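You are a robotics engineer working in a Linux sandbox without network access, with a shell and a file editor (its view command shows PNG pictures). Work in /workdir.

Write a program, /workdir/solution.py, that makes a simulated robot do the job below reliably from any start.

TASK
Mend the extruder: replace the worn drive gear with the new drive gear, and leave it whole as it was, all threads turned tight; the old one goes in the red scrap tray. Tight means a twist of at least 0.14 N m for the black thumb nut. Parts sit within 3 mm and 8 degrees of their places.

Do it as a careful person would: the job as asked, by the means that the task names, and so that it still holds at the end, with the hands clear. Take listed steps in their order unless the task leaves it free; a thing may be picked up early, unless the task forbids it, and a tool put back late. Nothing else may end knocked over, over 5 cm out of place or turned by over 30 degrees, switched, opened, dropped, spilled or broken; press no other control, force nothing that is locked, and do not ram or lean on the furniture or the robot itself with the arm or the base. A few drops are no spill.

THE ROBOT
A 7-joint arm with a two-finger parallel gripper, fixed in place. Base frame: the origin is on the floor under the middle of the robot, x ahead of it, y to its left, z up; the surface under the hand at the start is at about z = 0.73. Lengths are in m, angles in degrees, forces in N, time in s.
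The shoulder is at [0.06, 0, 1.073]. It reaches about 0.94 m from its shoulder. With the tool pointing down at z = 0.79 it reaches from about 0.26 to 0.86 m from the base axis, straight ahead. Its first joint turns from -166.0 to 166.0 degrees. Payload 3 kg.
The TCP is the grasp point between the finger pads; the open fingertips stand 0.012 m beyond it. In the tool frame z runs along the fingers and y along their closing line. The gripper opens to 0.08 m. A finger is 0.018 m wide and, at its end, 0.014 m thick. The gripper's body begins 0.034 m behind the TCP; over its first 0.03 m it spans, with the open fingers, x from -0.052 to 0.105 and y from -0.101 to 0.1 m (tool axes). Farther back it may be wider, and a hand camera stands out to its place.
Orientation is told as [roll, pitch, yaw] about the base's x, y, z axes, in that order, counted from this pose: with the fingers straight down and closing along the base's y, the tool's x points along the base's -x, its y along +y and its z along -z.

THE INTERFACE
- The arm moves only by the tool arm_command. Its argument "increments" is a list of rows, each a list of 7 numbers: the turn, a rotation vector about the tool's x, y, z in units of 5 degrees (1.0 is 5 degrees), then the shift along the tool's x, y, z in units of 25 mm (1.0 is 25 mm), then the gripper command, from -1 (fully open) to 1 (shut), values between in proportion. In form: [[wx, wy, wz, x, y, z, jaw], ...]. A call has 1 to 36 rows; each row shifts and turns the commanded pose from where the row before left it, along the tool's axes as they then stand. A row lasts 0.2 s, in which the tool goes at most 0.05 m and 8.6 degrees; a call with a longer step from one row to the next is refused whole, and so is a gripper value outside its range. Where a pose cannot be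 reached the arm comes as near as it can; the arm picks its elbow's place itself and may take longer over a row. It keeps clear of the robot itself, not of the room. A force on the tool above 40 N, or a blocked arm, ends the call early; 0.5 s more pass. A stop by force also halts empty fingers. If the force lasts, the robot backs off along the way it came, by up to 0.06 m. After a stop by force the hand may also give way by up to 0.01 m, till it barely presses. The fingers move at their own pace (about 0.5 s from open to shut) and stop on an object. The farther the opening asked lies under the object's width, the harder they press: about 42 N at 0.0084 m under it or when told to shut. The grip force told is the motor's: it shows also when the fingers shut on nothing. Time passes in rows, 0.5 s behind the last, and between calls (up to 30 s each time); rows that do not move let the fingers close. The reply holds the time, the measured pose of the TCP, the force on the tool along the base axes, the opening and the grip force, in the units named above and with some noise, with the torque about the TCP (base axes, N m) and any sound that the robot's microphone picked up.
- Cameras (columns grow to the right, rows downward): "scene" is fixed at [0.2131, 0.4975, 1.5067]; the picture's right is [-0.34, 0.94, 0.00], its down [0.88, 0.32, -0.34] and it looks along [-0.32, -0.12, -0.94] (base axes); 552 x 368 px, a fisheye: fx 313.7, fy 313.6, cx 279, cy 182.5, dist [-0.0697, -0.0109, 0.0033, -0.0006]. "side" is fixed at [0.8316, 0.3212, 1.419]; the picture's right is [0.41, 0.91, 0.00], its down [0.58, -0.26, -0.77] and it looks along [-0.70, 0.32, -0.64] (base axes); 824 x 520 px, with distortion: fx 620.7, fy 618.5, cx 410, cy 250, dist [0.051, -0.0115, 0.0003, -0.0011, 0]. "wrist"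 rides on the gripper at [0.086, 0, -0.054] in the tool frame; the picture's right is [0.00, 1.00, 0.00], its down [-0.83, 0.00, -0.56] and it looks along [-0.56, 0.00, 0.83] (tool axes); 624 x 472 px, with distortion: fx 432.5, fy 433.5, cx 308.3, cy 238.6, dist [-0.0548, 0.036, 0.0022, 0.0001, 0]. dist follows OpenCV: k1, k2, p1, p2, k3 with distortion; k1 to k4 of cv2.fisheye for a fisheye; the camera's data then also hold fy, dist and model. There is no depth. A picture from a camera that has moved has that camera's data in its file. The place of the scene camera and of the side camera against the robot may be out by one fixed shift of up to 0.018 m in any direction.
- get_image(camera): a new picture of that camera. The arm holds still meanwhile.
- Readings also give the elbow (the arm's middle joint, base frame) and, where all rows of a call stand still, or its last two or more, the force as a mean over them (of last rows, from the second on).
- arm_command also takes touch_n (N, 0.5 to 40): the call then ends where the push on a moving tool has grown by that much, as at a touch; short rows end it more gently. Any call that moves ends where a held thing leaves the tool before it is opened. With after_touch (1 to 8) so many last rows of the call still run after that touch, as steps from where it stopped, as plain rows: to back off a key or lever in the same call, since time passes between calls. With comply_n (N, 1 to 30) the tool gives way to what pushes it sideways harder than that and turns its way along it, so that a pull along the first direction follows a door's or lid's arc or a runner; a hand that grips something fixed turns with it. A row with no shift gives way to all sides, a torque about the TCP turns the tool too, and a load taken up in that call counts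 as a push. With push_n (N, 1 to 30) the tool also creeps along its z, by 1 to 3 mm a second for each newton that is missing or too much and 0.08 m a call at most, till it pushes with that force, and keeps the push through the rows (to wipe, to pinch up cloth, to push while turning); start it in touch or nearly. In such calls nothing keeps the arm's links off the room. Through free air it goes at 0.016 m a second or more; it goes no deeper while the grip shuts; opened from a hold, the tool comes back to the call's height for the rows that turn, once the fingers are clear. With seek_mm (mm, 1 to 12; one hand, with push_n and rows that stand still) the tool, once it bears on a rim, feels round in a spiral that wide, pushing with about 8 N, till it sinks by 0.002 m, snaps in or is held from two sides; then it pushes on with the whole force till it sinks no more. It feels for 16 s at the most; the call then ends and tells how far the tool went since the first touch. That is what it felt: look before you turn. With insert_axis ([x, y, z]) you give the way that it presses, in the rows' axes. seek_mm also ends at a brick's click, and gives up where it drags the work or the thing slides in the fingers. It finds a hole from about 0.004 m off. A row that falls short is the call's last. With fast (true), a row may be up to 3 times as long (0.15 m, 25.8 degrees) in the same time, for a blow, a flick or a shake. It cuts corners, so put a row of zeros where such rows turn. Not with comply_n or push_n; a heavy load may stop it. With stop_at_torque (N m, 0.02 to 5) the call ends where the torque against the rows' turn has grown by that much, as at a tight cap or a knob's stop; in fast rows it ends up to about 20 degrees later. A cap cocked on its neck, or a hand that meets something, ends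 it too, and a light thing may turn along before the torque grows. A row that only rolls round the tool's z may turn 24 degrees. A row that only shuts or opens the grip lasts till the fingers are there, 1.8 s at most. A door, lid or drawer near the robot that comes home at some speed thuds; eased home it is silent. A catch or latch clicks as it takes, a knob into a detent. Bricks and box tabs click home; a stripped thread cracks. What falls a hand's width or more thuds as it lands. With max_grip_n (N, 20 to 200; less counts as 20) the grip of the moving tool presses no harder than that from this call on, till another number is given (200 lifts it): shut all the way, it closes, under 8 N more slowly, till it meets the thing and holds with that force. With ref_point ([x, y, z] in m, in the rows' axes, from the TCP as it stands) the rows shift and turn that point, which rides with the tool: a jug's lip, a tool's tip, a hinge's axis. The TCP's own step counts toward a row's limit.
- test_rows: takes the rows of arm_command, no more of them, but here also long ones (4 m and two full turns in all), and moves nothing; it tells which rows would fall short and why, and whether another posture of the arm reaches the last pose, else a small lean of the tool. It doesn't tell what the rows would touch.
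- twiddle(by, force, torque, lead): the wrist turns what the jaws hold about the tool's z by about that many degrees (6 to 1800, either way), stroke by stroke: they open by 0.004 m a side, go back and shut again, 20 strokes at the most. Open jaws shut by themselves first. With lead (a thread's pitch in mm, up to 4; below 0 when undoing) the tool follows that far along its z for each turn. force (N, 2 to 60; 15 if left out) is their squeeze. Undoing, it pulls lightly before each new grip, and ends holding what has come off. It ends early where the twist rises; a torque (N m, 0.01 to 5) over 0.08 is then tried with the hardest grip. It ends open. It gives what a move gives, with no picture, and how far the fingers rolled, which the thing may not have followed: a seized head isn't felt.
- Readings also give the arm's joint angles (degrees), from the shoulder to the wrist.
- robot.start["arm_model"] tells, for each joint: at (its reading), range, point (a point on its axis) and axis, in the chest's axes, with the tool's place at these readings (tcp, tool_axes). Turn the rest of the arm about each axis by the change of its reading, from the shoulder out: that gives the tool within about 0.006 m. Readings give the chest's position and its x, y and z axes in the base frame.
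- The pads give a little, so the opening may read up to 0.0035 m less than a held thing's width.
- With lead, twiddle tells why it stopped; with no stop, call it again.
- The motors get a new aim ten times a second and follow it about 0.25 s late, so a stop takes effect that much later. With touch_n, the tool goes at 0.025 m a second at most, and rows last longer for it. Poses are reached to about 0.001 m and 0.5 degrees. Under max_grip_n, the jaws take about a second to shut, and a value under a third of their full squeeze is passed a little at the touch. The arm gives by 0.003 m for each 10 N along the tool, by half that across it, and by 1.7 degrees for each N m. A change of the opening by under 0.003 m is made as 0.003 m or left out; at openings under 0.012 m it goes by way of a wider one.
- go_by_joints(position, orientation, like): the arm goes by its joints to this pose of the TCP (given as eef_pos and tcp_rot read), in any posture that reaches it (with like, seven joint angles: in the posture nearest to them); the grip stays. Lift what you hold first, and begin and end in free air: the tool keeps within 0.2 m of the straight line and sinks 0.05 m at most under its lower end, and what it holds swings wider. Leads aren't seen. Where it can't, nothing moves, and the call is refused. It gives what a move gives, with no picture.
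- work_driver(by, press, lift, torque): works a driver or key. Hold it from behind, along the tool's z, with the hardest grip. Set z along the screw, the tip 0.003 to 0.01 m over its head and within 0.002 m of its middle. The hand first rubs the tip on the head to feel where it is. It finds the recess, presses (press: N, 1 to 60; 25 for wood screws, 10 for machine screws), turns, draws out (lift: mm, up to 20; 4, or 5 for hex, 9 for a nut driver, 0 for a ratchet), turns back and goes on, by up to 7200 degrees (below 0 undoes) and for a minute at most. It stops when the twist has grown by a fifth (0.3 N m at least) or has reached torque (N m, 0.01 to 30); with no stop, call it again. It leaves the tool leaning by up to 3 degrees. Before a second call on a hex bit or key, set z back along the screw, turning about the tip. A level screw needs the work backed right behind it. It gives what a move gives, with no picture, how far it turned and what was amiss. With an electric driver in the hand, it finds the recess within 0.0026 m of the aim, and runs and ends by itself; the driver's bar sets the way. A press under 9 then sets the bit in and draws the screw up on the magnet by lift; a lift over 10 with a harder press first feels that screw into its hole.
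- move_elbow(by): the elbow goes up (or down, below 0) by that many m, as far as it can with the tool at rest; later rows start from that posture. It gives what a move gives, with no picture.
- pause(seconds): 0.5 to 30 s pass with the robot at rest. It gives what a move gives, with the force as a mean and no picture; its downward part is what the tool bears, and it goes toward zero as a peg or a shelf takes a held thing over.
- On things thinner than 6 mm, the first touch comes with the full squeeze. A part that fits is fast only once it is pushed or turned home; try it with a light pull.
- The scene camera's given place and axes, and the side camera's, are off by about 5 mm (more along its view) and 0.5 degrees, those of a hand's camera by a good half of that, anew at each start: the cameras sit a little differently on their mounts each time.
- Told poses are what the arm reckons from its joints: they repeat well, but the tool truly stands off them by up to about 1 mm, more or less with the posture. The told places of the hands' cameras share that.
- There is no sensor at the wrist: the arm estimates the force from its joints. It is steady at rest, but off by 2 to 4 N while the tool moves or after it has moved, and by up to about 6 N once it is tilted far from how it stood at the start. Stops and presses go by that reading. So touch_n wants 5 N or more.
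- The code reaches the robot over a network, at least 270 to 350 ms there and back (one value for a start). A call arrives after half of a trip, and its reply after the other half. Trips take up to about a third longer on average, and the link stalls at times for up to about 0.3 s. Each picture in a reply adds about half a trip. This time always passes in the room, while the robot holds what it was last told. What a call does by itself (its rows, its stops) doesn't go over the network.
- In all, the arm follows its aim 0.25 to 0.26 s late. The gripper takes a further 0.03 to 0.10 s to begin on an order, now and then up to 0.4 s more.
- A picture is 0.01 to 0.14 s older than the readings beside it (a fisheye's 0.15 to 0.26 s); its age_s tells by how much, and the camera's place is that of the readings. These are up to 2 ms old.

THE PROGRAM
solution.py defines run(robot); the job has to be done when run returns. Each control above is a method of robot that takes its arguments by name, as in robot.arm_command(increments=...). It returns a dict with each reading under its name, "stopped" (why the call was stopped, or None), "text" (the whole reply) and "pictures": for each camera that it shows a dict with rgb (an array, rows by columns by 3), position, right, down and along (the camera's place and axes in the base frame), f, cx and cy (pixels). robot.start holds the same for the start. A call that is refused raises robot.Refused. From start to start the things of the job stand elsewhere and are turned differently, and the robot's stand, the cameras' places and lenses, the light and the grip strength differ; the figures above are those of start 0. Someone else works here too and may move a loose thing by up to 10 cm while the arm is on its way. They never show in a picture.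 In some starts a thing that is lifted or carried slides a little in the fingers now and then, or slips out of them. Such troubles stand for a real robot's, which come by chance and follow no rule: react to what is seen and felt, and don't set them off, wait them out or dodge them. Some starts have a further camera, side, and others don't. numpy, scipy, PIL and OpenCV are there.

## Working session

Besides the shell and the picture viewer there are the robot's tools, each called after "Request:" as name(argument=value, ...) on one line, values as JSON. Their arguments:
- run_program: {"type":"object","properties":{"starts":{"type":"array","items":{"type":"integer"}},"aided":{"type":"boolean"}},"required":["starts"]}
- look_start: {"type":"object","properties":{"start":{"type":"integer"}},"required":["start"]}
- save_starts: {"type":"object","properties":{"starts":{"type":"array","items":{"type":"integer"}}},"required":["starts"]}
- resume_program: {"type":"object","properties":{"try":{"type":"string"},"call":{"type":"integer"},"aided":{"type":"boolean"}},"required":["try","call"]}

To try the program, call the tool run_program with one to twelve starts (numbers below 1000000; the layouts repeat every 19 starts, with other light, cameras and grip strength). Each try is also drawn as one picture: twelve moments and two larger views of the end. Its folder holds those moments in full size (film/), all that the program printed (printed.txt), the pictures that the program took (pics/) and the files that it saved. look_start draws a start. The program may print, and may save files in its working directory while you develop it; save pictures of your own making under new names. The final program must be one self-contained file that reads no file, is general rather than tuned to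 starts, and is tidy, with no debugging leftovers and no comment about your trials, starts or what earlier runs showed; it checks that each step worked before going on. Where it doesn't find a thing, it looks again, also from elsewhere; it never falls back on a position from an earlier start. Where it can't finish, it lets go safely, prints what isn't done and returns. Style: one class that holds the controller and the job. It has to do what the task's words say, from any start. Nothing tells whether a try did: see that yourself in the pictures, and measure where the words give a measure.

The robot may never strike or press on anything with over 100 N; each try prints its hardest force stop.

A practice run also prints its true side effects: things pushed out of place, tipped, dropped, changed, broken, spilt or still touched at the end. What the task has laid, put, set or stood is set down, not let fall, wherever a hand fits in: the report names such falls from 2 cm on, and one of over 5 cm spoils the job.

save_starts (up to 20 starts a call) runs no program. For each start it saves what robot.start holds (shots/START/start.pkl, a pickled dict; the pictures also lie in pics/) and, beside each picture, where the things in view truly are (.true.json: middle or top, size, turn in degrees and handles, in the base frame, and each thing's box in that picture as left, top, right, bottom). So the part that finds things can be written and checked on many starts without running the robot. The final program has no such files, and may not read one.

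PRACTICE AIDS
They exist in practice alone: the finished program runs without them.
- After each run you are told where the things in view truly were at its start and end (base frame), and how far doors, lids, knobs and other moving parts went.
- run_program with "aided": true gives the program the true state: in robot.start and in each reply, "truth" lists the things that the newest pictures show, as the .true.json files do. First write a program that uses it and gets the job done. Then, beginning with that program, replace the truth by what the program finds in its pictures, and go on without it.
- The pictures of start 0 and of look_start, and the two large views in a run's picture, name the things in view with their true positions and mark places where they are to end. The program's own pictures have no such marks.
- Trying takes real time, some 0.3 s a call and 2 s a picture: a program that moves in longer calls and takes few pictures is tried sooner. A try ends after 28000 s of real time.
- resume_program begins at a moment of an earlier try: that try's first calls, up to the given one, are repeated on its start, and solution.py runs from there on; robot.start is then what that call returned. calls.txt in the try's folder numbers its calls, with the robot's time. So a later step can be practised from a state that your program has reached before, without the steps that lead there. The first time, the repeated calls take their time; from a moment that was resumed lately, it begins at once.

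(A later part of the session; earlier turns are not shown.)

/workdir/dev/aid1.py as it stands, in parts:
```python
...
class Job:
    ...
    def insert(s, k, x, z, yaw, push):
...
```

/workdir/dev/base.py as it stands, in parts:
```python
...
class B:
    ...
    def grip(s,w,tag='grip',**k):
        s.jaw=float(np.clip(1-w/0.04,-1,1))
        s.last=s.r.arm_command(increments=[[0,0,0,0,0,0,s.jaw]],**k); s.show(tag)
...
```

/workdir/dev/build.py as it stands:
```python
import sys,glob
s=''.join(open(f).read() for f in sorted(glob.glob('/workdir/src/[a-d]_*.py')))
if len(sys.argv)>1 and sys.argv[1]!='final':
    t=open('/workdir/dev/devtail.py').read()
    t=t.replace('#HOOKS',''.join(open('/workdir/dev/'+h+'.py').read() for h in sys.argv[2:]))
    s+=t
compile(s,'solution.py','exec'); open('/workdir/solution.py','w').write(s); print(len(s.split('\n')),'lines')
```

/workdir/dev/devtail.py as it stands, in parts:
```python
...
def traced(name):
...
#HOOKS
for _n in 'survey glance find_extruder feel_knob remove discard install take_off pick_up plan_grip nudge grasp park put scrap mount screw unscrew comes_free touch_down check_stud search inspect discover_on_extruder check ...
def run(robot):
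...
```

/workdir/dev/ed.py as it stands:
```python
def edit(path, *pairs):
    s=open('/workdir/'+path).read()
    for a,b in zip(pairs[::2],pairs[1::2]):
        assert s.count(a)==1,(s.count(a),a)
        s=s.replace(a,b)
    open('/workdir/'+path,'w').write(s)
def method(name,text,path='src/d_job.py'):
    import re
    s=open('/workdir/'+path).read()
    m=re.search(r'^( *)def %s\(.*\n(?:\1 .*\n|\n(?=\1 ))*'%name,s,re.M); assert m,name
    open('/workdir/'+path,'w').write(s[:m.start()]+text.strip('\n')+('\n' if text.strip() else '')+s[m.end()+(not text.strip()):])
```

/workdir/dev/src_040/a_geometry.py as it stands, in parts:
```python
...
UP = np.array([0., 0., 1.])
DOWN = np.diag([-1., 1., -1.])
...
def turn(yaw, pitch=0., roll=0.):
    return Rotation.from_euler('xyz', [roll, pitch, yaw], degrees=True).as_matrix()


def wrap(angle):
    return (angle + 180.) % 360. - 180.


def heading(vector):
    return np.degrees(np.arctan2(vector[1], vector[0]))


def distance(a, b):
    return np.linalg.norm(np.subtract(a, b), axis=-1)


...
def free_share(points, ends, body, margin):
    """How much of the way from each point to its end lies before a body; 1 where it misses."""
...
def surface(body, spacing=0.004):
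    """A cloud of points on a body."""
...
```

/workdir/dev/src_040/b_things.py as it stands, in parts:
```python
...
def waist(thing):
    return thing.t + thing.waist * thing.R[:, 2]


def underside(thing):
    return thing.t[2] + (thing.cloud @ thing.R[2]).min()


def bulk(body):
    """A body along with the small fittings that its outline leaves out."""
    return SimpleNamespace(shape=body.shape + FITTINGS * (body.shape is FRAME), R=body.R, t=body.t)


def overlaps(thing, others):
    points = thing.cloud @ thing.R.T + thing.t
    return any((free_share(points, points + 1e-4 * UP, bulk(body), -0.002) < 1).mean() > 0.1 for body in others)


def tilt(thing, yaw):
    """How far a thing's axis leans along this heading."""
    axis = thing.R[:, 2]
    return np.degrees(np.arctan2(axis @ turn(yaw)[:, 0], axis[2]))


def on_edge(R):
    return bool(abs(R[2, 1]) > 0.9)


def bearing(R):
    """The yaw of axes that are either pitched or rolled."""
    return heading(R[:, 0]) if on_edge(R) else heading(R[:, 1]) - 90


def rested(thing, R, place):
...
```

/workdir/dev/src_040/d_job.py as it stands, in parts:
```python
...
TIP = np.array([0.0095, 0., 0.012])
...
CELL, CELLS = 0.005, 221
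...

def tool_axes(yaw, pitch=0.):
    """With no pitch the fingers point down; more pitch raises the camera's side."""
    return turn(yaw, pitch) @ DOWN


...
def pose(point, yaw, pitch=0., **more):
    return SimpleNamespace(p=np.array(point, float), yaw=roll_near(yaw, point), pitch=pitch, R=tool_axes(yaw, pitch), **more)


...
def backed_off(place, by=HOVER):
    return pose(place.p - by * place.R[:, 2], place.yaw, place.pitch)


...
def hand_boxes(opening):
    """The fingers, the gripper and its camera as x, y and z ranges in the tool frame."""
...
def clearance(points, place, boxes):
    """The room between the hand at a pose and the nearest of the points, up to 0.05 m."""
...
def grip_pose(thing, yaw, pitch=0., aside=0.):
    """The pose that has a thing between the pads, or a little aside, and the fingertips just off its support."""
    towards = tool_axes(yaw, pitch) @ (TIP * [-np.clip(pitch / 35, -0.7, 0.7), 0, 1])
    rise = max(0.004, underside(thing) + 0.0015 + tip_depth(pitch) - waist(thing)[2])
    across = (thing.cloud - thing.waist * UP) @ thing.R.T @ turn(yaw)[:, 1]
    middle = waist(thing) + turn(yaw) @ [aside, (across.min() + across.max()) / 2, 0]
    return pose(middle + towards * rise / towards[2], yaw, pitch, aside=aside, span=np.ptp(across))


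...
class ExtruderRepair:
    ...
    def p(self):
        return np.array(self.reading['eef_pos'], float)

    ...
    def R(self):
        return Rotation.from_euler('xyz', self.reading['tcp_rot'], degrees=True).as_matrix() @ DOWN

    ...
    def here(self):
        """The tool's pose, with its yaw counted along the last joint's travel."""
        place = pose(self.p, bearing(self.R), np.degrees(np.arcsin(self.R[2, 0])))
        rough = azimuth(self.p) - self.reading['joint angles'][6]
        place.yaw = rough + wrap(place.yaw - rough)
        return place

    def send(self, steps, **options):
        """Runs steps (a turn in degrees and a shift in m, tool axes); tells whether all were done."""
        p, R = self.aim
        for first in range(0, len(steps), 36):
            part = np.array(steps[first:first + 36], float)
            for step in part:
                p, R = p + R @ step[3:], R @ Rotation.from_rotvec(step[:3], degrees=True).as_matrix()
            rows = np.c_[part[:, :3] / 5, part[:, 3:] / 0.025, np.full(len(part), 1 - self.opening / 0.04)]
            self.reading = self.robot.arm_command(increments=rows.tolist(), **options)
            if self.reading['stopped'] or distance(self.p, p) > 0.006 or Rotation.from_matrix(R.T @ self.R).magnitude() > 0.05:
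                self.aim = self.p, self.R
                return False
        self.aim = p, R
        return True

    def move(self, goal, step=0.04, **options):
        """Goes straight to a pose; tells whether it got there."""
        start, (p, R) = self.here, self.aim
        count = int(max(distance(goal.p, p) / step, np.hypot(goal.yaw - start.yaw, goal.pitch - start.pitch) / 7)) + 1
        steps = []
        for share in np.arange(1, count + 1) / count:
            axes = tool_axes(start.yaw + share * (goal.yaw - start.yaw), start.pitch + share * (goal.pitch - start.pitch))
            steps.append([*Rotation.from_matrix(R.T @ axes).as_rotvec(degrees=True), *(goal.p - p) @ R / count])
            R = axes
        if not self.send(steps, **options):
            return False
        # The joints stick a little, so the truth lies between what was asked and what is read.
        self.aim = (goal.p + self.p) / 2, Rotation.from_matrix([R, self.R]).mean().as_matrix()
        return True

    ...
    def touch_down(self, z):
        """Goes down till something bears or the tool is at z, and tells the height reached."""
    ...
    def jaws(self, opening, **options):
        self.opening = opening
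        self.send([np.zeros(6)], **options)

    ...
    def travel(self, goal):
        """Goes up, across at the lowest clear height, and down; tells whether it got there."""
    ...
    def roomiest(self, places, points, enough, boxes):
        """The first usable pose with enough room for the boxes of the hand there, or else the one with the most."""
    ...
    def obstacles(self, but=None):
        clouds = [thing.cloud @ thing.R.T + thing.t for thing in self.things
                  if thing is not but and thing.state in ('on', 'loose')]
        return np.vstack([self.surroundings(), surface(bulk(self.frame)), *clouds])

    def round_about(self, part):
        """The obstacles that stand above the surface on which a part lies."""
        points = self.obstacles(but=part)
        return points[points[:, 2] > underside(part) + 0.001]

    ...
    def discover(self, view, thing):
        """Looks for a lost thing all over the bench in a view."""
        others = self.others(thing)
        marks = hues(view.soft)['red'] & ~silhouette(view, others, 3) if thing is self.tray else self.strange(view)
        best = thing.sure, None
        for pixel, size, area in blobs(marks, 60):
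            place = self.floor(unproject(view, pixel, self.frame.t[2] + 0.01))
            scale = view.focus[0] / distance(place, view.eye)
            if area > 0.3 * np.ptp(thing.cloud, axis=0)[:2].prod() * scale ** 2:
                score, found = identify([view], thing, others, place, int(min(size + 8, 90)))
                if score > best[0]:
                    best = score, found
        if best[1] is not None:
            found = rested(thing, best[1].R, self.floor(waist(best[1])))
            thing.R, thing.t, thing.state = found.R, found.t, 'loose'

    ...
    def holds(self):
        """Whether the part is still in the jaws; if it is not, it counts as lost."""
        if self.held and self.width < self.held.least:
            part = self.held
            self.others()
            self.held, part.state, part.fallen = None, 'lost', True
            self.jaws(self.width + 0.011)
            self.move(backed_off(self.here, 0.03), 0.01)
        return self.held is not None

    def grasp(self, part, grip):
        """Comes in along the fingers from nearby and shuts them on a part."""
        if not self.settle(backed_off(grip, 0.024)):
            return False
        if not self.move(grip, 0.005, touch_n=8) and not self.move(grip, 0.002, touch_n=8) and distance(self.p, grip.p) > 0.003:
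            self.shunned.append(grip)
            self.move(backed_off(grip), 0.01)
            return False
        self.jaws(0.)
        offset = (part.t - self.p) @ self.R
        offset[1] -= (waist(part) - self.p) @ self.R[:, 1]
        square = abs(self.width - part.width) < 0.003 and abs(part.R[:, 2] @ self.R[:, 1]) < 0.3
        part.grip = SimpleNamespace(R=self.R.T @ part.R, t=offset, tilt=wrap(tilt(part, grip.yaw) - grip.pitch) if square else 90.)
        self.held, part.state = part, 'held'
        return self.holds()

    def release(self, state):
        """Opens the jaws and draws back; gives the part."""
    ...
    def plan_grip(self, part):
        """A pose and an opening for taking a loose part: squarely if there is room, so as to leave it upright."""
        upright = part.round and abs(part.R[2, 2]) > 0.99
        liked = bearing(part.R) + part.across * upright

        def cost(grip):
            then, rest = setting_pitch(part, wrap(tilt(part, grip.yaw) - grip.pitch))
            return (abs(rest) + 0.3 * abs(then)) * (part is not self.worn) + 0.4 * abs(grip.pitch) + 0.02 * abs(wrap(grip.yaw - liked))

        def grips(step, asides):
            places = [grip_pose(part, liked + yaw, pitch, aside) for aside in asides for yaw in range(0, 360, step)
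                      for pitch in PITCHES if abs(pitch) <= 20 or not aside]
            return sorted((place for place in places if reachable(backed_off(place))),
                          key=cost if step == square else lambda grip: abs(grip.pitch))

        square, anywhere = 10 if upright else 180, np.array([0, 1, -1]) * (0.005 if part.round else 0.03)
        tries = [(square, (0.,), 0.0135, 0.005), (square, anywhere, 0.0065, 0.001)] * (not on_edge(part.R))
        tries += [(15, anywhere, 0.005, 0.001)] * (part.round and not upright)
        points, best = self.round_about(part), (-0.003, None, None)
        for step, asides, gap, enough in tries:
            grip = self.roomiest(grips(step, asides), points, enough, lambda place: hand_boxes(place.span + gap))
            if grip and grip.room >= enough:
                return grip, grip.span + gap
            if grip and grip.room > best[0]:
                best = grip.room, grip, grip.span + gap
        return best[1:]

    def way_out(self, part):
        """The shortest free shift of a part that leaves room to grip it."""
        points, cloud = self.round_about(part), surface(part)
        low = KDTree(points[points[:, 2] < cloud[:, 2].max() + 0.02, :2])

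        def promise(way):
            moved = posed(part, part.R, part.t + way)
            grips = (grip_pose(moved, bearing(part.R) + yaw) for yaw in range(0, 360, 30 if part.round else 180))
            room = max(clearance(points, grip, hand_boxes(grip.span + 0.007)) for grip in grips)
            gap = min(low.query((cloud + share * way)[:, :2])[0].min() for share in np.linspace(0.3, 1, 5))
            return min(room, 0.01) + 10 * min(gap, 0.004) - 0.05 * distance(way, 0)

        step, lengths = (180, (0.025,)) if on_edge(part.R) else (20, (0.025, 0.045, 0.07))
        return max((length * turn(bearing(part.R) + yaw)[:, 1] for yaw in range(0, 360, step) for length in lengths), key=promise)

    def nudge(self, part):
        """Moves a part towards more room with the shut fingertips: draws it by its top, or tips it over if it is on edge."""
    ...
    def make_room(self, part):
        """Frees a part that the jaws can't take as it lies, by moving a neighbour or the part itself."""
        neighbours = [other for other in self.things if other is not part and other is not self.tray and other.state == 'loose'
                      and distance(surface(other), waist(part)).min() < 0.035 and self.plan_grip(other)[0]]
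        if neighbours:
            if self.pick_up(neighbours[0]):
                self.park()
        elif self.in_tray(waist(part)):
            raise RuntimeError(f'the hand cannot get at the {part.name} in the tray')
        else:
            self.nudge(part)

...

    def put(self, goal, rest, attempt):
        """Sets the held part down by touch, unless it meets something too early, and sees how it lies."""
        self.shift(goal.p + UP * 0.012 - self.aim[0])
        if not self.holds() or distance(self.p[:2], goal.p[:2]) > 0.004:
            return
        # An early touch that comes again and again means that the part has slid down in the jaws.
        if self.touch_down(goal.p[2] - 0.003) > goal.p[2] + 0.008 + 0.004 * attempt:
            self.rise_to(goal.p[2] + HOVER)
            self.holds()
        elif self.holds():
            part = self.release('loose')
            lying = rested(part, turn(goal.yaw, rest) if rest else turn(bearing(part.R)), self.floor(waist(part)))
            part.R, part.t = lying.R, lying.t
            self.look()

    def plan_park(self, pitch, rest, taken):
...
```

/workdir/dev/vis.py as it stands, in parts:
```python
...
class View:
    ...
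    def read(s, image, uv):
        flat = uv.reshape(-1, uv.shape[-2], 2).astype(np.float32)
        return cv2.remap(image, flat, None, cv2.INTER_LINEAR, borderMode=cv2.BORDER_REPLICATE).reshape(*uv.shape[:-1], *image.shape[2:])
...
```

```bash
cd /workdir && export OMP_NUM_THREADS=1 && python - <<'EOF'
import sys; sys.path.insert(0,'dev')
from ed import *
edit('src/b_things.py',
'''    points = thing.cloud @ thing.R.T + thing.t
    return any((free_share(points, points + 1e-4 * UP, bulk(body), -0.002) < 1).mean() > 0.1 for body in others)
''','''    """Whether a thing would lie inside another, or just where its twin is."""
    points = thing.cloud @ thing.R.T + thing.t
    return any((free_share(points, points + 1e-4 * UP, bulk(body), -0.002) < 1).mean() > 0.1
               or body.shape is thing.shape and distance(waist(body), waist(thing)) < 0.01 for body in others)
''',
'''def tilt(thing, yaw):
    """How far a thing's axis leans along this heading."""
    axis = thing.R[:, 2]
    return np.degrees(np.arctan2(axis @ turn(yaw)[:, 0], axis[2]))


def on_edge(R):
    return bool(abs(R[2, 1]) > 0.9)
''','''def on_edge(R):
    return bool(abs(R[2, 1]) > 0.9)


def tilt(thing, yaw):
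    """How far a thing leans along this heading."""
    axis = thing.R[:, 1] * thing.R[2, 1] if on_edge(thing.R) else thing.R[:, 2]
    return np.degrees(np.arctan2(axis @ turn(yaw)[:, 0], axis[2]))
''')
edit('src/d_job.py',
'''def tool_axes(yaw, pitch=0.):
    """With no pitch the fingers point down; more pitch raises the camera's side."""
    return turn(yaw, pitch) @ DOWN
''','''def tool_axes(yaw, pitch=0., lean=0.):
    """With no pitch the fingers point down; more pitch raises the camera's side."""
    return turn(yaw, pitch, lean) @ DOWN
''',
'''    rise = max(0.004, underside(thing)''','''    rise = max(0.014 if on_edge(thing.R) else 0.004, underside(thing)''',
'''        start, (p, R) = self.here, self.aim
        count = int(max(distance(goal.p, p) / step, np.hypot(goal.yaw - start.yaw, goal.pitch - start.pitch) / 7)) + 1
        steps = []
        for share in np.arange(1, count + 1) / count:
            axes = tool_axes(start.yaw + share * (goal.yaw - start.yaw), start.pitch + share * (goal.pitch - start.pitch))
''','''        p, R = self.aim
        start, end = (self.here.yaw, self.here.pitch, self.reading['tcp_rot'][0]), (goal.yaw, goal.pitch, 0)
        count = int(max(distance(goal.p, p) / step, distance(start, end) / 7)) + 1
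        steps = []
        for angles in np.linspace(start, end, count + 1)[1:]:
            axes = tool_axes(*angles)
''',
'''        if self.held and self.width < self.held.least:''','''        if self.held and self.width < self.held.grip.least:''',
'''        part.grip = SimpleNamespace(R=self.R.T @ part.R, t=offset, tilt=wrap(tilt(part, grip.yaw) - grip.pitch) if square else 90.)
''','''        part.grip = SimpleNamespace(R=self.R.T @ part.R, t=offset, least=min(part.least, grip.span - 0.004),
                                    tilt=wrap(tilt(part, grip.yaw) - grip.pitch) if square else 90.)
''',
'''        tries = [(square, (0.,), 0.0135, 0.005), (square, anywhere, 0.0065, 0.001)] * (not on_edge(part.R))
''','''        tries = [(square, (0.,), 0.0135, 0.005), (square, anywhere, 0.0065, 0.001)]
''',
'''        step, lengths = (180, (0.025,)) if on_edge(part.R) else (20, (0.025, 0.045, 0.07))
        return max((length * turn(bearing(part.R) + yaw)[:, 1] for yaw in range(0, 360, step) for length in lengths), key=promise)
''','''        ways = (length * turn(bearing(part.R) + yaw)[:, 1] for yaw in range(0, 360, 18) for length in (0.025, 0.045, 0.07))
        return max(ways, key=promise)
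''',
'''        elif self.holds():
            part = self.release('loose')
''','''        elif self.holds():
            if on_edge(self.held.R):
                self.lay_flat()
                rest = 0
            part = self.release('loose')
''',
'''    def put(self, goal, rest, attempt):''','''    def lay_flat(self):
        """Leans a part that is held on edge to the roomier side and lets it down on its face."""
        points, boxes = self.obstacles(), hand_boxes(self.width + 0.02)
        lean = max((25, -25), key=lambda lean: clearance(points, SimpleNamespace(p=self.p, R=self.R @ turn(0, 0, lean)), boxes))
        self.send([[lean / 5, 0, 0, 0, 0, 0]] * 5)
        self.jaws(self.width + 0.02)
        self.send([[0, 0, 0, 0, 0, -0.005]] * 6)

    def put(self, goal, rest, attempt):''',
'''            if area > 0.3 * np.ptp(thing.cloud, axis=0)[:2].prod() * scale ** 2:''',
'''            if area > 0.3 * np.ptp(thing.cloud, axis=0)[:2].prod() * scale ** 2 and distance(place, self.frame.t) < CELL * CELLS / 2:''',
)
method('nudge','''
    def drag(self, part):
        """Draws a part towards more room with the shut fingertips resting lightly on its top."""
        points, top, way = self.round_about(part), np.r_[waist(part)[:2], surface(part)[:, 2].max()], self.way_out(part)
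        places = (pose(top - tool_axes(yaw, pitch) @ (TIP * [-np.sign(pitch), 0, 1]), yaw, pitch)
                  for pitch in PITCHES for yaw in range(0, 360, 15))
        place = self.roomiest(places, np.vstack([points, points - way / 2, points - way]), 0.004, lambda _: hand_boxes(0.))
        if not place or place.room < -0.003:
            raise RuntimeError(f'the hand cannot get at the {part.name}')
        self.jaws(0.)
        if self.travel(backed_off(place)) and self.move(backed_off(place, 0.006), 0.01):
            self.touch_down(place.p[2] - 0.003)
            self.send([[0, 0, 0, *by @ self.R] for by in [-0.0015 * UP] + [way / 20] * 20], touch_n=15)
            part.t = part.t + 0.85 * way
        self.move(backed_off(self.here), 0.01)
''')
edit('src/d_job.py','self.nudge(part)','self.drag(part)')
edit('dev/devtail.py','plan_grip nudge','plan_grip drag lay_flat')
EOF
grep -n "def posed" -A4 src/a_geometry.py; ls runs/040_start118/v060*; echo "$(ls /workdir/runs/040_start118/v060*) install:cover" > dev/resume.txt; python dev/build.py dev h_nat h_resume
```

```text
116:def posed(body, R, t):
117-    return SimpleNamespace(**{**vars(body), 'R': R, 't': np.array(t, float)})
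118-
runs/040_start118/v060_install-pick_up-inspect.pkl
1545 lines
```

Request:
resume_program(try="040_start118", call=403, aided=true)

```text
start 118: the program ran to its end; ended at 745 s after 51 calls; force stops 0; side effects: none; picture: runs/041_start118/film.png
truly, at the start (base frame, m): new drive gear middle [0.59, -0.374, 0.739], turned -28.0 degrees; extruder cover middle [0.533, -0.396, 0.801], turned -99.0 degrees; black thumb nut middle [0.539, -0.357, 0.813], turned -99.0 degrees; black thumb nut middle [0.527, -0.434, 0.813], turned -99.0 degrees; feed knob middle [0.533, -0.396, 0.817], turned -99.0 degrees; worn drive gear middle [0.533, -0.396, 0.786], turned -99.0 degrees; red scrap tray top [0.432, -0.403, 0.734], turned -110.0 degrees; red scrap tray middle [0.432, -0.403, 0.742], turned -110.0 degrees
truly, at the end (base frame, m): 
install:cover done
time 745 calls 51 pictures 9 cpu 5
```

```bash
cd /workdir && grep -v picture runs/041_start118/log.txt | cut -c1-170
```

```text
 660.4 #0 > install cover
 660.4 #0  > pick_up cover
 660.4 #0   > inspect cover
 666.5 #4    seen cover loose [0.4908, -0.4464, 0.7428] tilt 90 yaw -89
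 666.5 #4   > plan_grip cover
 666.5 #4   < plan_grip (pose([0.4914, -0.4764, 0.7568] y-89 p0 room 0.0030), 0.0155) 
 675.0 #8   track cover loose [0.4908, -0.4464, 0.7428] tilt 90 yaw -89
 675.0 #8   > grasp cover pose([0.4914, -0.4764, 0.7568] y-89 p0)
 682.0 #13   < grasp True cover held [0.4908, -0.4464, 0.7428] tilt 90 yaw -89
 683.8 #14  < pick_up True 
 683.8 #14  > mount
 683.8 #14   > park
 686.3 #16    > put pose([0.47, -0.2322, 0.7567] y-116 p0) 90.0000 0
 688.0 #17     > touch_down 0.7537
 690.8 #18     < touch_down 0.7566 
 690.8 #18     > lay_flat
 698.7 #24  < mount False 
 698.7 #24  > pick_up cover
 698.7 #24   > inspect cover
 704.2 #27    track cover lost [0.4775, -0.2025, 0.7343] tilt 0 yaw -116
 704.2 #27    found cover loose [0.4896, -0.2078, 0.7343] tilt 0 yaw -109
 708.4 #29    seen cover loose [0.4897, -0.2077, 0.7343] tilt 0 yaw -109
 708.4 #29   > plan_grip cover
 708.4 #29   < plan_grip (pose([0.4897, -0.2077, 0.7433] y-109 p0 room 0.0171), 0.0395) 
 713.8 #33   track cover loose [0.4897, -0.2077, 0.7343] tilt 0 yaw -109
 713.8 #33   > grasp cover pose([0.4897, -0.2077, 0.7433] y-109 p0)
 718.7 #36   < grasp True cover held [0.4897, -0.2077, 0.7343] tilt 0 yaw -109
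 720.5 #37  < pick_up True 
 720.5 #37  > mount
 728.1 #42   > touch_down 0.8085
 732.6 #43   < touch_down 0.8104 
 735.7 #45   > check_stud cover
 740.1 #48   < check_stud 0.0008 cover on [0.5335, -0.3954, 0.8021] tilt 1 yaw -99
 740.1 #48  < mount True 
 740.1 #48 > withdraw
```

View /workdir/runs/041_start118/film.png

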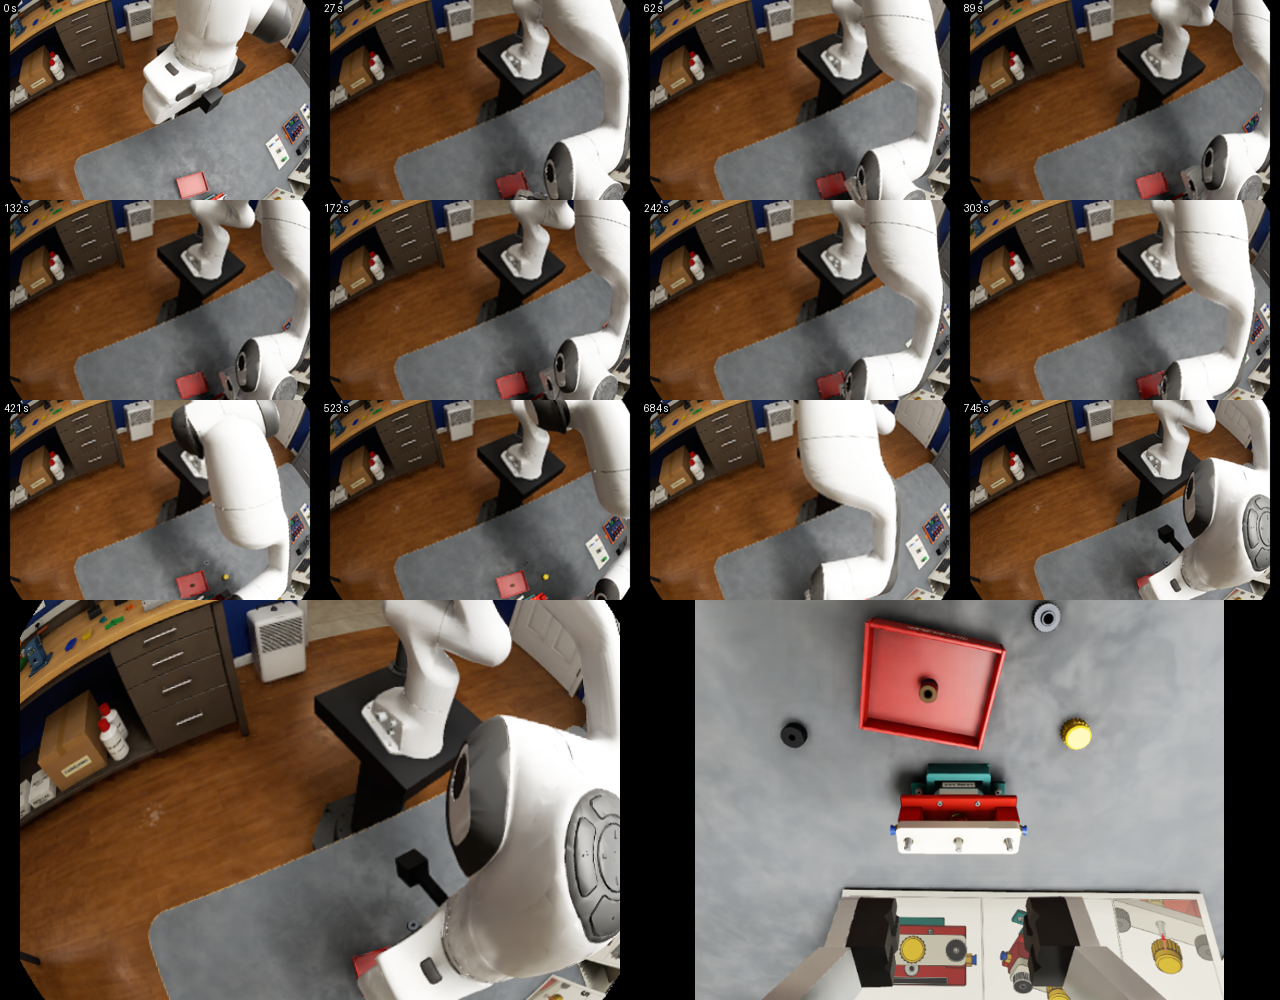

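```bash
cd /workdir && grep -n -A6 "> install cover" runs/040_start114/log.txt | cut -c1-150; ls runs/040_start114 | grep install | head -20
```

```text
116: 409.4 #226 > install cover
117- 409.4 #226  > pick_up cover
118- 409.4 #226   > inspect cover
119- 413.1 #229    picture 24
120- 416.5 #231    picture 25
121- 416.5 #231    seen cover loose [0.2851, 0.572, 0.7344] tilt 0 yaw -107 | true err [1.1, -117.0, -99.6] tilt 0 yaw -11.0
122- 416.5 #231   > plan_grip cover
v020_install-pick_up-inspect.pkl
v021_install-pick_up-inspect.pkl
v022_install-pick_up.pkl
v023_install-mount-check_stud.pkl
v024_install-pick_up-inspect.pkl
v025_install-pick_up-inspect.pkl
v026_install-pick_up.pkl
v027_install-mount-park.pkl
v029_install-pick_up-inspect.pkl
v030_install-pick_up-inspect.pkl
v031_install-pick_up.pkl
v032_install-mount-check_stud.pkl
v033_install-pick_up-inspect.pkl
v034_install-pick_up-inspect.pkl
v035_install-pick_up.pkl
v036_install-mount-check_stud.pkl
v037_install-pick_up-inspect.pkl
v038_install-pick_up-inspect.pkl
v039_install-pick_up.pkl
v040_install-mount-check_stud.pkl
```

```bash
cd /workdir && echo "$(ls /workdir/runs/040_start114/v025*) drag:cover,inspect:cover,drag:knob,inspect:knob,drag:nuts[0],inspect:nuts[0],drag:nuts[1],inspect:nuts[1],drag:nuts[0],inspect:nuts[0],drag:cover,inspect:cover" > dev/resume.txt; cat > dev/h_way.py <<'EOF'
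traced('way_out')
EOF
python dev/build.py dev h_nat h_resume h_way
```

```text
1546 lines
```

Request:
resume_program(try="040_start114", call=231)

```text
start 114: the program ran to its end; ended at 568 s after 74 calls; force stops 0; side effects: none; picture: runs/042_start114/film.png
truly, at the start (base frame, m): new drive gear middle [0.188, 0.586, 0.739], turned -101.0 degrees; extruder cover middle [0.284, 0.69, 0.801], turned -11.0 degrees; black thumb nut middle [0.245, 0.697, 0.813], turned -11.0 degrees; black thumb nut middle [0.322, 0.682, 0.813], turned -11.0 degrees; feed knob middle [0.284, 0.69, 0.817], turned -11.0 degrees; worn drive gear middle [0.284, 0.69, 0.786], turned -11.0 degrees; red scrap tray top [0.474, 0.673, 0.734], turned -11.0 degrees; red fuse middle [-0.134, 0.724, 0.749], turned -11.0 degrees; blue fuse middle [-0.083, 0.714, 0.749], turned -11.0 degrees; grey relay middle [-0.099, 0.766, 0.753], turned -11.0 degrees; fuse holder middle [-0.098, 0.77, 0.738], turned -11.0 degrees; green terminal plug middle [-0.088, 0.819, 0.748], turned -11.0 degrees
truly, at the end (base frame, m): new drive gear middle [0.284, 0.69, 0.786], turned -101.0 degrees; extruder cover middle [0.258, 0.544, 0.734], turned -107.0 degrees; black thumb nut middle [0.321, 0.557, 0.737], turned -176.0 degrees; black thumb nut middle [0.152, 0.658, 0.737], turned -167.0 degrees; feed knob middle [0.237, 0.597, 0.739], turned -101.0 degrees; worn drive gear middle [0.473, 0.675, 0.743], turned -11.0 degrees; red scrap tray top [0.474, 0.673, 0.734], turned -11.0 degrees; red scrap tray middle [0.474, 0.673, 0.742], turned -11.0 degrees; extruder leaflet middle [0.265, 0.937, 0.863], turned -9.0 degrees; blue fuse middle [-0.083, 0.714, 0.749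], turned -11.0 degrees
drag:cover done
inspect:cover done
drag:knob done
inspect:knob done
drag:nuts[0] done
inspect:nuts[0] done
drag:nuts[1] done
inspect:nuts[1] done
drag:nuts[0] done
inspect:nuts[0] done
drag:cover done
inspect:cover done
time 568 calls 74 pictures 12 cpu 10
```

```bash
cd /workdir && grep -v picture runs/042_start114/log.txt | cut -c1-170
```

```text
 416.9 #0 > drag cover
 416.9 #0  > way_out cover
 416.9 #0  < way_out [-0.007, -0.024, 0.0] 
 425.7 #4  > touch_down 0.7479
 427.8 #5  < touch_down 0.7514 
 434.9 #7 > inspect cover
 441.4 #12  seen cover loose [0.2791, 0.5528, 0.7344] tilt 0 yaw -107
 441.4 #12 > drag feed knob
 441.4 #12  > way_out feed knob
 441.4 #12  < way_out [-0.025, 0.005, 0.0] 
 448.6 #15  > touch_down 0.7552
 452.1 #17  < touch_down 0.7593 
 459.2 #19 > inspect feed knob
 464.6 #23  seen feed knob loose [0.2366, 0.5965, 0.7381] tilt 0 yaw -101
 464.6 #23 > drag first thumb nut
 464.6 #23  > way_out first thumb nut
 464.6 #23  < way_out [-0.011, -0.022, 0.0] 
 473.2 #27  > touch_down 0.7524
 475.2 #28  < touch_down 0.7562 
 482.4 #30 > inspect first thumb nut
 488.3 #35  seen first thumb nut loose [0.3376, 0.5738, 0.7367] tilt 0 yaw 63
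 488.3 #35 > drag second thumb nut
 488.3 #35  > way_out second thumb nut
 488.3 #35  < way_out [-0.023, 0.009, 0.0] 
 496.1 #39  > touch_down 0.7524
 498.2 #40  < touch_down 0.7563 
 505.3 #42 > inspect second thumb nut
 513.0 #47  seen second thumb nut loose [0.1518, 0.6575, 0.7367] tilt 0 yaw 69
 513.0 #47 > drag first thumb nut
 513.0 #47  > way_out first thumb nut
 513.0 #47  < way_out [-0.018, -0.018, 0.0] 
 521.3 #51  > touch_down 0.7524
 523.4 #52  < touch_down 0.7562 
 530.5 #54 > inspect first thumb nut
 536.9 #59  seen first thumb nut loose [0.3214, 0.5572, 0.7367] tilt 0 yaw 63
 536.9 #59 > drag cover
 536.9 #59  > way_out cover
 536.9 #59  < way_out [-0.024, -0.008, 0.0] 
 543.7 #63  > touch_down 0.7479
 545.9 #64  < touch_down 0.7513 
 553.0 #66 > inspect cover
 560.8 #71  seen cover loose [0.258, 0.544, 0.7344] tilt 0 yaw -107
 560.8 #71 > withdraw
```

```bash
cd /workdir && sed -n '60,118p' src/a_geometry.py; sed -n '1,150p' src/c_vision.py; python dev/build.py final; python -m pyflakes solution.py 2>&1 | head; awk 'length>130' solution.py | cut -c1-170; python - <<'EOF'
import re,ast
s=open('solution.py').read()
t=ast.parse(s)
names=[n.name for n in ast.walk(t) if isinstance(n,ast.FunctionDef)]+[x.id for n in t.body if isinstance(n,ast.Assign) for tg in n.targets for x in ast.walk(tg) if isinstance(x,ast.Name)]
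print('unused:',[n for n in names if len(re.findall(r'\b%s\b'%n,s))<2])
EOF
```

```text
    return prism(np.c_[x + radius * np.cos(a), y + radius * np.sin(a)], low, high)


def rim(solid, spacing):
    """Points spread round a solid, and the side that each lies on."""
    count = max(8, int(solid.marks[-1] / spacing))
    at = (np.arange(count) + 0.5) * solid.marks[-1] / count
    side = np.searchsorted(solid.marks, at) - 1
    return solid.corners[side] + solid.along[side] * (at - solid.marks[side])[:, None], side


def outline(shape, eye, spacing):
    """Points and directions of the edges that face an eye, all in the shape's frame."""
    points, ways = [], []
    for solid in shape:
        facing = solid.normals @ eye > solid.limits
        walls, height = facing[:-2], solid.high - solid.low
        ring, side = rim(solid, spacing)
        for z, face in ((solid.high, facing[-2] or not height), (solid.low, facing[-1]))[:2 if height else 1]:
            seen = walls[side] | face
            points.append(np.c_[ring, np.full(len(ring), z)][seen])
            ways.append(np.c_[solid.along[side], np.zeros(len(ring))][seen])
        count = round(height / spacing)
        levels = solid.low + (np.arange(count) + 0.5) * height / max(count, 1)
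        posts = solid.corners[(walls != np.roll(walls, 1)) | (walls & solid.sharp)]
        points.append(np.c_[np.repeat(posts, count, 0), np.tile(levels, len(posts))])
        ways.append(np.tile(UP, (count * len(posts), 1)))
    return np.vstack(points), np.vstack(ways)


def free_share(points, ends, body, margin):
    """How much of the way from each point to its end lies before a body; 1 where it misses."""
    start = (points - body.t) @ body.R
    way = (ends - body.t) @ body.R - start
    share = np.ones(len(start))
    for solid in body.shape:
        if solid.high > solid.low:
            rate = way @ solid.normals.T
            cut = (solid.limits + margin - start @ solid.normals.T) / np.where(np.abs(rate) < 1e-9, 1e-9, rate)
            enter = np.where(rate <= -1e-9, cut, 0).max(1, initial=0)
            leave = np.where(rate > -1e-9, cut, 1).min(1, initial=1)
            share = np.where(enter < leave, np.minimum(share, enter), share)
    return share


def surface(body, spacing=0.004):
    """A cloud of points on a body."""
    points = []
    for solid in body.shape:
        ring, middle = rim(solid, spacing)[0], solid.corners.mean(0)
        for z in np.linspace(solid.low, solid.high, 2 + int((solid.high - solid.low) / 0.01)):
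            for size in (1, 0.5) if z in (solid.low, solid.high) else (1,):
                points.append(np.c_[middle + (ring - middle) * size, np.full(len(ring), z)])
    return np.vstack(points) @ body.R.T + body.t


def posed(body, R, t):
    return SimpleNamespace(**{**vars(body), 'R': R, 't': np.array(t, float)})


# ---------------------------------------------------------------- vision

SECTORS = 12
CLEAR_ROWS = 340
CHANCE = 0.3


def make_view(picture, fix):
    """A picture without distortion, with its edges sorted by direction."""
    K = np.array([[picture['f'], 0, picture['cx']], [0, picture.get('fy', picture['f']), picture['cy']], [0, 0, 1]])
    rgb = cv2.undistort(np.ascontiguousarray(picture['rgb']), K, np.array(picture.get('dist', np.zeros(5)), float))
    soft = cv2.GaussianBlur(rgb.astype(np.float32), (0, 0), 0.9)[:CLEAR_ROWS]
    tone = np.log(soft + 30)
    gx, gy = (cv2.Sobel(tone, cv2.CV_32F, dx, 1 - dx, scale=1 / 8) for dx in (1, 0))
    tensor = np.dstack([(gx * gx).mean(2), (gx * gy).mean(2), (gy * gy).mean(2)])
    angles = np.arange(SECTORS, dtype=np.float32) * np.float32(np.pi / SECTORS)
    sectors = [cv2.GaussianBlur(clarity(strength(tensor, np.cos(a), np.sin(a))), (0, 0), 0.8) for a in angles]
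    view = SimpleNamespace(
        rgb=rgb, soft=soft, tensor=tensor, sectors=sectors, focus=np.diag(K)[:2], middle=K[:2, 2],
        axes=np.array([picture['right'], picture['down'], picture['along']], float).T,
        position=np.array(picture['position'], float))
    remount(view, fix)
    return view


def remount(view, fix):
    """Corrects a view for the camera's shift and turn on its mount."""
    view.R = view.axes @ Rotation.from_rotvec(fix[3:]).as_matrix()
    view.eye = view.position + view.axes @ fix[:3]


def strength(tensor, nx, ny):
    """The contrast across the normal (nx, ny), less some of that along the edge."""
    across = tensor[..., 0] * nx * nx + 2 * tensor[..., 1] * nx * ny + tensor[..., 2] * ny * ny
    return np.sqrt(np.maximum(across, 0)) - 0.7 * np.sqrt(np.maximum(tensor[..., 0] + tensor[..., 2] - across, 0))


def clarity(contrast):
    contrast = np.maximum(contrast - 0.005, 0)
    return contrast / (contrast + 0.015)


def project(view, points):
    q = (points - view.eye) @ view.R
    return q[..., :2] / np.maximum(q[..., 2:], 0.01) * view.focus + view.middle


def unproject(view, pixels, z):
    ray = np.insert((pixels - view.middle) / view.focus, 2, 1, axis=-1) @ view.R.T
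    return view.eye + ray * (z - view.eye[2]) / np.minimum(ray[..., 2:], -0.05)


def framed(view, pixels):
    return ((pixels > 4) & (pixels < np.array(view.soft.shape[1::-1]) - 5)).all(-1)


def unhidden(view, points, bodies, margin=0.0005):
    seen = np.ones(len(points), bool)
    for body in bodies:
        seen &= free_share(points, view.eye, body, margin) == 1
    return seen


def edges(view, bodies, others=(), step=4):
    """The visible edges of bodies: points, pixels, normals, and the share that is in sight."""
    points, ways = [], []
    for body in bodies:
        p, w = outline(body.shape, (view.eye - body.t) @ body.R, step * distance(view.eye, body.t) / view.focus[0])
        points.append(p @ body.R.T + body.t)
        ways.append(w @ body.R.T)
    points, ways = np.vstack(points), np.vstack(ways)
    front = unhidden(view, points, bodies, -0.0002)
    points, ways = points[front], ways[front]
    pixels = project(view, points)
    run = project(view, points + 0.001 * ways) - pixels
    normals = run[:, ::-1] * [1, -1] / np.maximum(distance(run, 0), 1e-9)[:, None]
    seen = framed(view, pixels) & unhidden(view, points, others)
    return SimpleNamespace(points=points[seen], pixels=pixels[seen], normals=normals[seen], share=seen.mean())


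def match(view, found, reach):
    """The best shift of these edges within reach (px), and how well they then lie on the picture's."""
    total = np.zeros((2 * reach + 1, 2 * reach + 1), np.float32)
    sectors = np.round(heading(found.normals.T) * SECTORS / 180).astype(int) % SECTORS
    for (u, v), sector in zip(np.round(found.pixels).astype(int) - reach, sectors):
        patch = view.sectors[sector][max(v, 0):v + 2 * reach + 1, max(u, 0):u + 2 * reach + 1]
        total[max(-v, 0):, max(-u, 0):][:patch.shape[0], :patch.shape[1]] += patch
    v, u = np.unravel_index(total.argmax(), total.shape)
    return np.array([u, v], float) - reach, total[v, u] / max(len(sectors), 12)


def nearest_edges(view, pixels, normals, reach):
    """How far along each normal the likeliest edge lies, and how clear it is."""
    steps = np.arange(-reach - 0.5, reach + 0.6, 0.5)
    probes = (pixels[:, None] + normals[:, None] * steps[:, None]).astype(np.float32)
    tensor = cv2.remap(view.tensor, probes, None, cv2.INTER_LINEAR, borderMode=cv2.BORDER_REPLICATE)
    profile = strength(tensor, normals[:, :1], normals[:, 1:])
    before, at, after = profile[:, :-2], profile[:, 1:-1], profile[:, 2:]
    worth = ((at >= before) & (at > after)) * at / (np.abs(at) + 0.03) * np.exp(-0.5 * (steps[1:-1] / reach) ** 2)
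    best = np.arange(len(pixels)), worth.argmax(1)
    before, at, after = before[best], at[best], after[best]
    offset = steps[1 + best[1]] + 0.25 * np.clip((before - after) / np.minimum(before - 2 * at + after, -1e-9), -1, 1)
    return offset, clarity(at) * (worth[best] > 0)


def refine(views, bodies, others, freedom, reach=0, fix=None):
    """Moves bodies as one till their edges lie on those in the views, and tells how well they do.

    freedom holds the spread of the shift and of the turn (m, rad; base axes), reach the first
    error in px. Given a fix, the camera's seat on its mount is fitted too, in place.
    """
    spread = np.r_[freedom, (0.004, 0.004, 0.004, 0.006, 0.006, 0.006) if fix is not None else np.zeros(6)]
    gone = np.zeros(12)
    if fix is not None:
        gone[6:] = fix / spread[6:]
    score = 0.
    for band in (3, 3, 2, 2):
        pivot, rows, offsets, weights = bodies[0].t, [], [], []
        for view in views:
            found = edges(view, bodies, others)
            if len(found.points) < 8:
                continue
            shift = match(view, found, reach)[0] if reach else np.zeros(2)
            offset, weight = nearest_edges(view, found.pixels + shift, found.normals, band)
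            q = (found.points - view.eye) @ view.R
            slope = found.normals * view.focus / q[:, 2:]
            slope = np.c_[slope, -(slope * q[:, :2]).sum(1) / q[:, 2]]
            pull = slope @ view.R.T
            rows.append(np.c_[pull, np.cross(found.points - pivot, pull), -slope, -np.cross(q, slope)] * spread)
            offsets.append(offset + found.normals @ shift)
            weights.append(weight)
        if not rows:
            return 0.
        rows, offsets, weights = np.vstack(rows), np.hstack(offsets), np.hstack(weights)
        step = np.zeros(12)
        for width in (1000 if reach else 4, 3, 2, 1.5, 1.2):
            trust = 0.1 * weights / (1 + ((offsets - rows @ step) / width) ** 2) ** 2
            step = np.linalg.solve(rows.T @ (rows * trust[:, None]) + np.eye(12), rows.T @ (offsets * trust) - gone)
        score = np.mean(weights * np.exp(-0.5 * ((offsets - rows @ step) / 1.2) ** 2))
        gone, step, reach = gone + step, step * spread, reach // 5
        swing = Rotation.from_rotvec(step[3:6]).as_matrix()
        for body in bodies:
            body.R, body.t = swing @ body.R, pivot + step[:3] + swing @ (body.t - pivot)
        if fix is not None:
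            fix += step[6:]
            for view in views:
                remount(view, fix)
    return score

1444 lines
python3.13: No module named pyflakes
            for stop in (orbit(170, 0.45, 1.15), orbit(178, 0.33, 1.8, -75), orbit(75, 0.33, 1.8, -75), orbit(75, 0.45, 1.1), goal):
        known = [SimpleNamespace(shape=TRAY[:-1], R=body.R, t=body.t) if body is self.tray else bulk(body) for body in self.others()]
            if area > 0.3 * np.ptp(thing.cloud, axis=0)[:2].prod() * scale ** 2 and distance(place, self.frame.t) < CELL * CELLS / 2:
        self.go_to_any(pose(point + inward * back, yaw + swing) for back in np.arange(0, 0.3, 0.03) for swing in (0, 20, -20, 45, -45))
            places = [pose([*waist(thing)[:2], self.frame.t[2] + z], self.yaw(90 + swing)) for z in (0.08, 0.13, 0.18) for swing in swings]
            if not any(other.state == 'on' and other.kind == thing.kind and (other.seat == thing.seat).all() for other in self.things):
            return (abs(rest) + 0.3 * abs(then)) * (part is not self.worn) + 0.4 * abs(grip.pitch) + 0.02 * abs(wrap(grip.yaw - liked))
unused: ['__init__']
```

```bash
cd /workdir && awk 'length>120 {print FILENAME":"FNR": "$0}' src/*.py | sed 's#src/##'; grep -n "view.rgb\|\.rgb" src/*.py
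```

```text
a_geometry.py:52:     hubs = [(x1 - radius, y1 - radius), (x0 + radius, y1 - radius), (x0 + radius, y0 + radius), (x1 - radius, y0 + radius)]
b_things.py:23:     'knob': dict(shape=KNOB, width=0.023, least=0.012, waist=0.008, tilts=(0, 90, 180), round=True, across=180, sure=0.41),
b_things.py:24:     'nut': dict(shape=NUT, width=0.019, least=0.0105, waist=0.0105, tilts=(0, 40, 90, 180), round=True, across=90, sure=0.45),
b_things.py:25:     'cover': dict(shape=COVER, width=0.0255, least=0.021, waist=0.0045, tilts=(0, 16, -16), round=False, across=180, sure=0.45),
b_things.py:26:     'gear': dict(shape=GEAR, width=0.013, least=0.009, waist=0.0135, tilts=(0, 90, 180), round=True, across=90, sure=0.45),
c_vision.py:176:     return cv2.morphologyEx(mask, cv2.MORPH_DILATE if grow > 0 else cv2.MORPH_ERODE, np.ones((3, 3)), iterations=abs(grow)) > 0
d_job.py:34:     return SimpleNamespace(p=np.array(point, float), yaw=roll_near(yaw, point), pitch=pitch, R=tool_axes(yaw, pitch), **more)
d_job.py:155:             if self.reading['stopped'] or distance(self.p, p) > 0.006 or Rotation.from_matrix(R.T @ self.R).magnitude() > 0.05:
d_job.py:217:         arrived = ((z < start.p[2] + 0.002 or self.rise_to(z)) and self.move(pose([*goal.p[:2], z], goal.yaw, goal.pitch))
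d_job.py:248:         start, end = ([azimuth(at.p), distance(at.p[:2], SHOULDER[:2]), at.p[2], at.yaw, at.pitch] for at in (self.here, goal))
d_job.py:255:             for stop in (orbit(170, 0.45, 1.15), orbit(178, 0.33, 1.8, -75), orbit(75, 0.33, 1.8, -75), orbit(75, 0.45, 1.1), goal):
d_job.py:325:             covered |= cv2.fillConvexPoly(np.zeros(covered.shape, np.uint8), cv2.convexHull(index[:, ::-1].copy()), 1) > 0
d_job.py:334:         return (cells + UP * height[..., None])[(beyond > 0) & (beyond < 0.19) & (y > np.where(abs(x) < 0.25, -0.1, -0.2))]
d_job.py:370:         known = [SimpleNamespace(shape=TRAY[:-1], R=body.R, t=body.t) if body is self.tray else bulk(body) for body in self.others()]
d_job.py:388:             if area > 0.3 * np.ptp(thing.cloud, axis=0)[:2].prod() * scale ** 2 and distance(place, self.frame.t) < CELL * CELLS / 2:
d_job.py:405:                 score, found = identify([view], part, others, place, int(0.008 * view.focus[0] / distance(place, view.eye)))
d_job.py:416:         found = self.seated(part, max(heights, key=lambda z: match(view, edges(view, [self.seated(part, z)], others), 2)[1]))
d_job.py:427:         self.go_to_any(pose(point + inward * back, yaw + swing) for back in np.arange(0, 0.3, 0.03) for swing in (0, 20, -20, 45, -45))
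d_job.py:438:             places = [pose([*waist(thing)[:2], self.frame.t[2] + z], self.yaw(90 + swing)) for z in (0.08, 0.13, 0.18) for swing in swings]
d_job.py:473:             if not any(other.state == 'on' and other.kind == thing.kind and (other.seat == thing.seat).all() for other in self.things):
d_job.py:578:         if not self.move(grip, 0.005, touch_n=8) and not self.move(grip, 0.002, touch_n=8) and distance(self.p, grip.p) > 0.003:
d_job.py:624:             return (abs(rest) + 0.3 * abs(then)) * (part is not self.worn) + 0.4 * abs(grip.pitch) + 0.02 * abs(wrap(grip.yaw - liked))
d_job.py:656:         ways = (length * turn(bearing(part.R) + yaw)[:, 1] for yaw in range(0, 360, 18) for length in (0.025, 0.045, 0.07))
d_job.py:664:         place = self.roomiest(places, np.vstack([points, points - way / 2, points - way]), 0.004, lambda _: hand_boxes(0.))
d_job.py:676:         neighbours = [other for other in self.things if other is not part and other is not self.tray and other.state == 'loose'
d_job.py:705:         if not self.grasp(part, grip_pose(part, grip.yaw + wrap(bearing(part.R) - bearing(before.R)), grip.pitch, grip.aside)):
d_job.py:719:         lean = max((25, -25), key=lambda lean: clearance(points, SimpleNamespace(p=self.p, R=self.R @ turn(0, 0, lean)), boxes))
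d_job.py:948:         if refine([self.look()], [posed(body, body.R, body.t) for body in self.assemble()], [], sliding(self.tray), 3) < SURE:
d_job.py:980:         steps += [(f'put on the {part.name}', self.install, (part,)) for part in (self.new, self.cover, *self.nuts, self.knob)]
```

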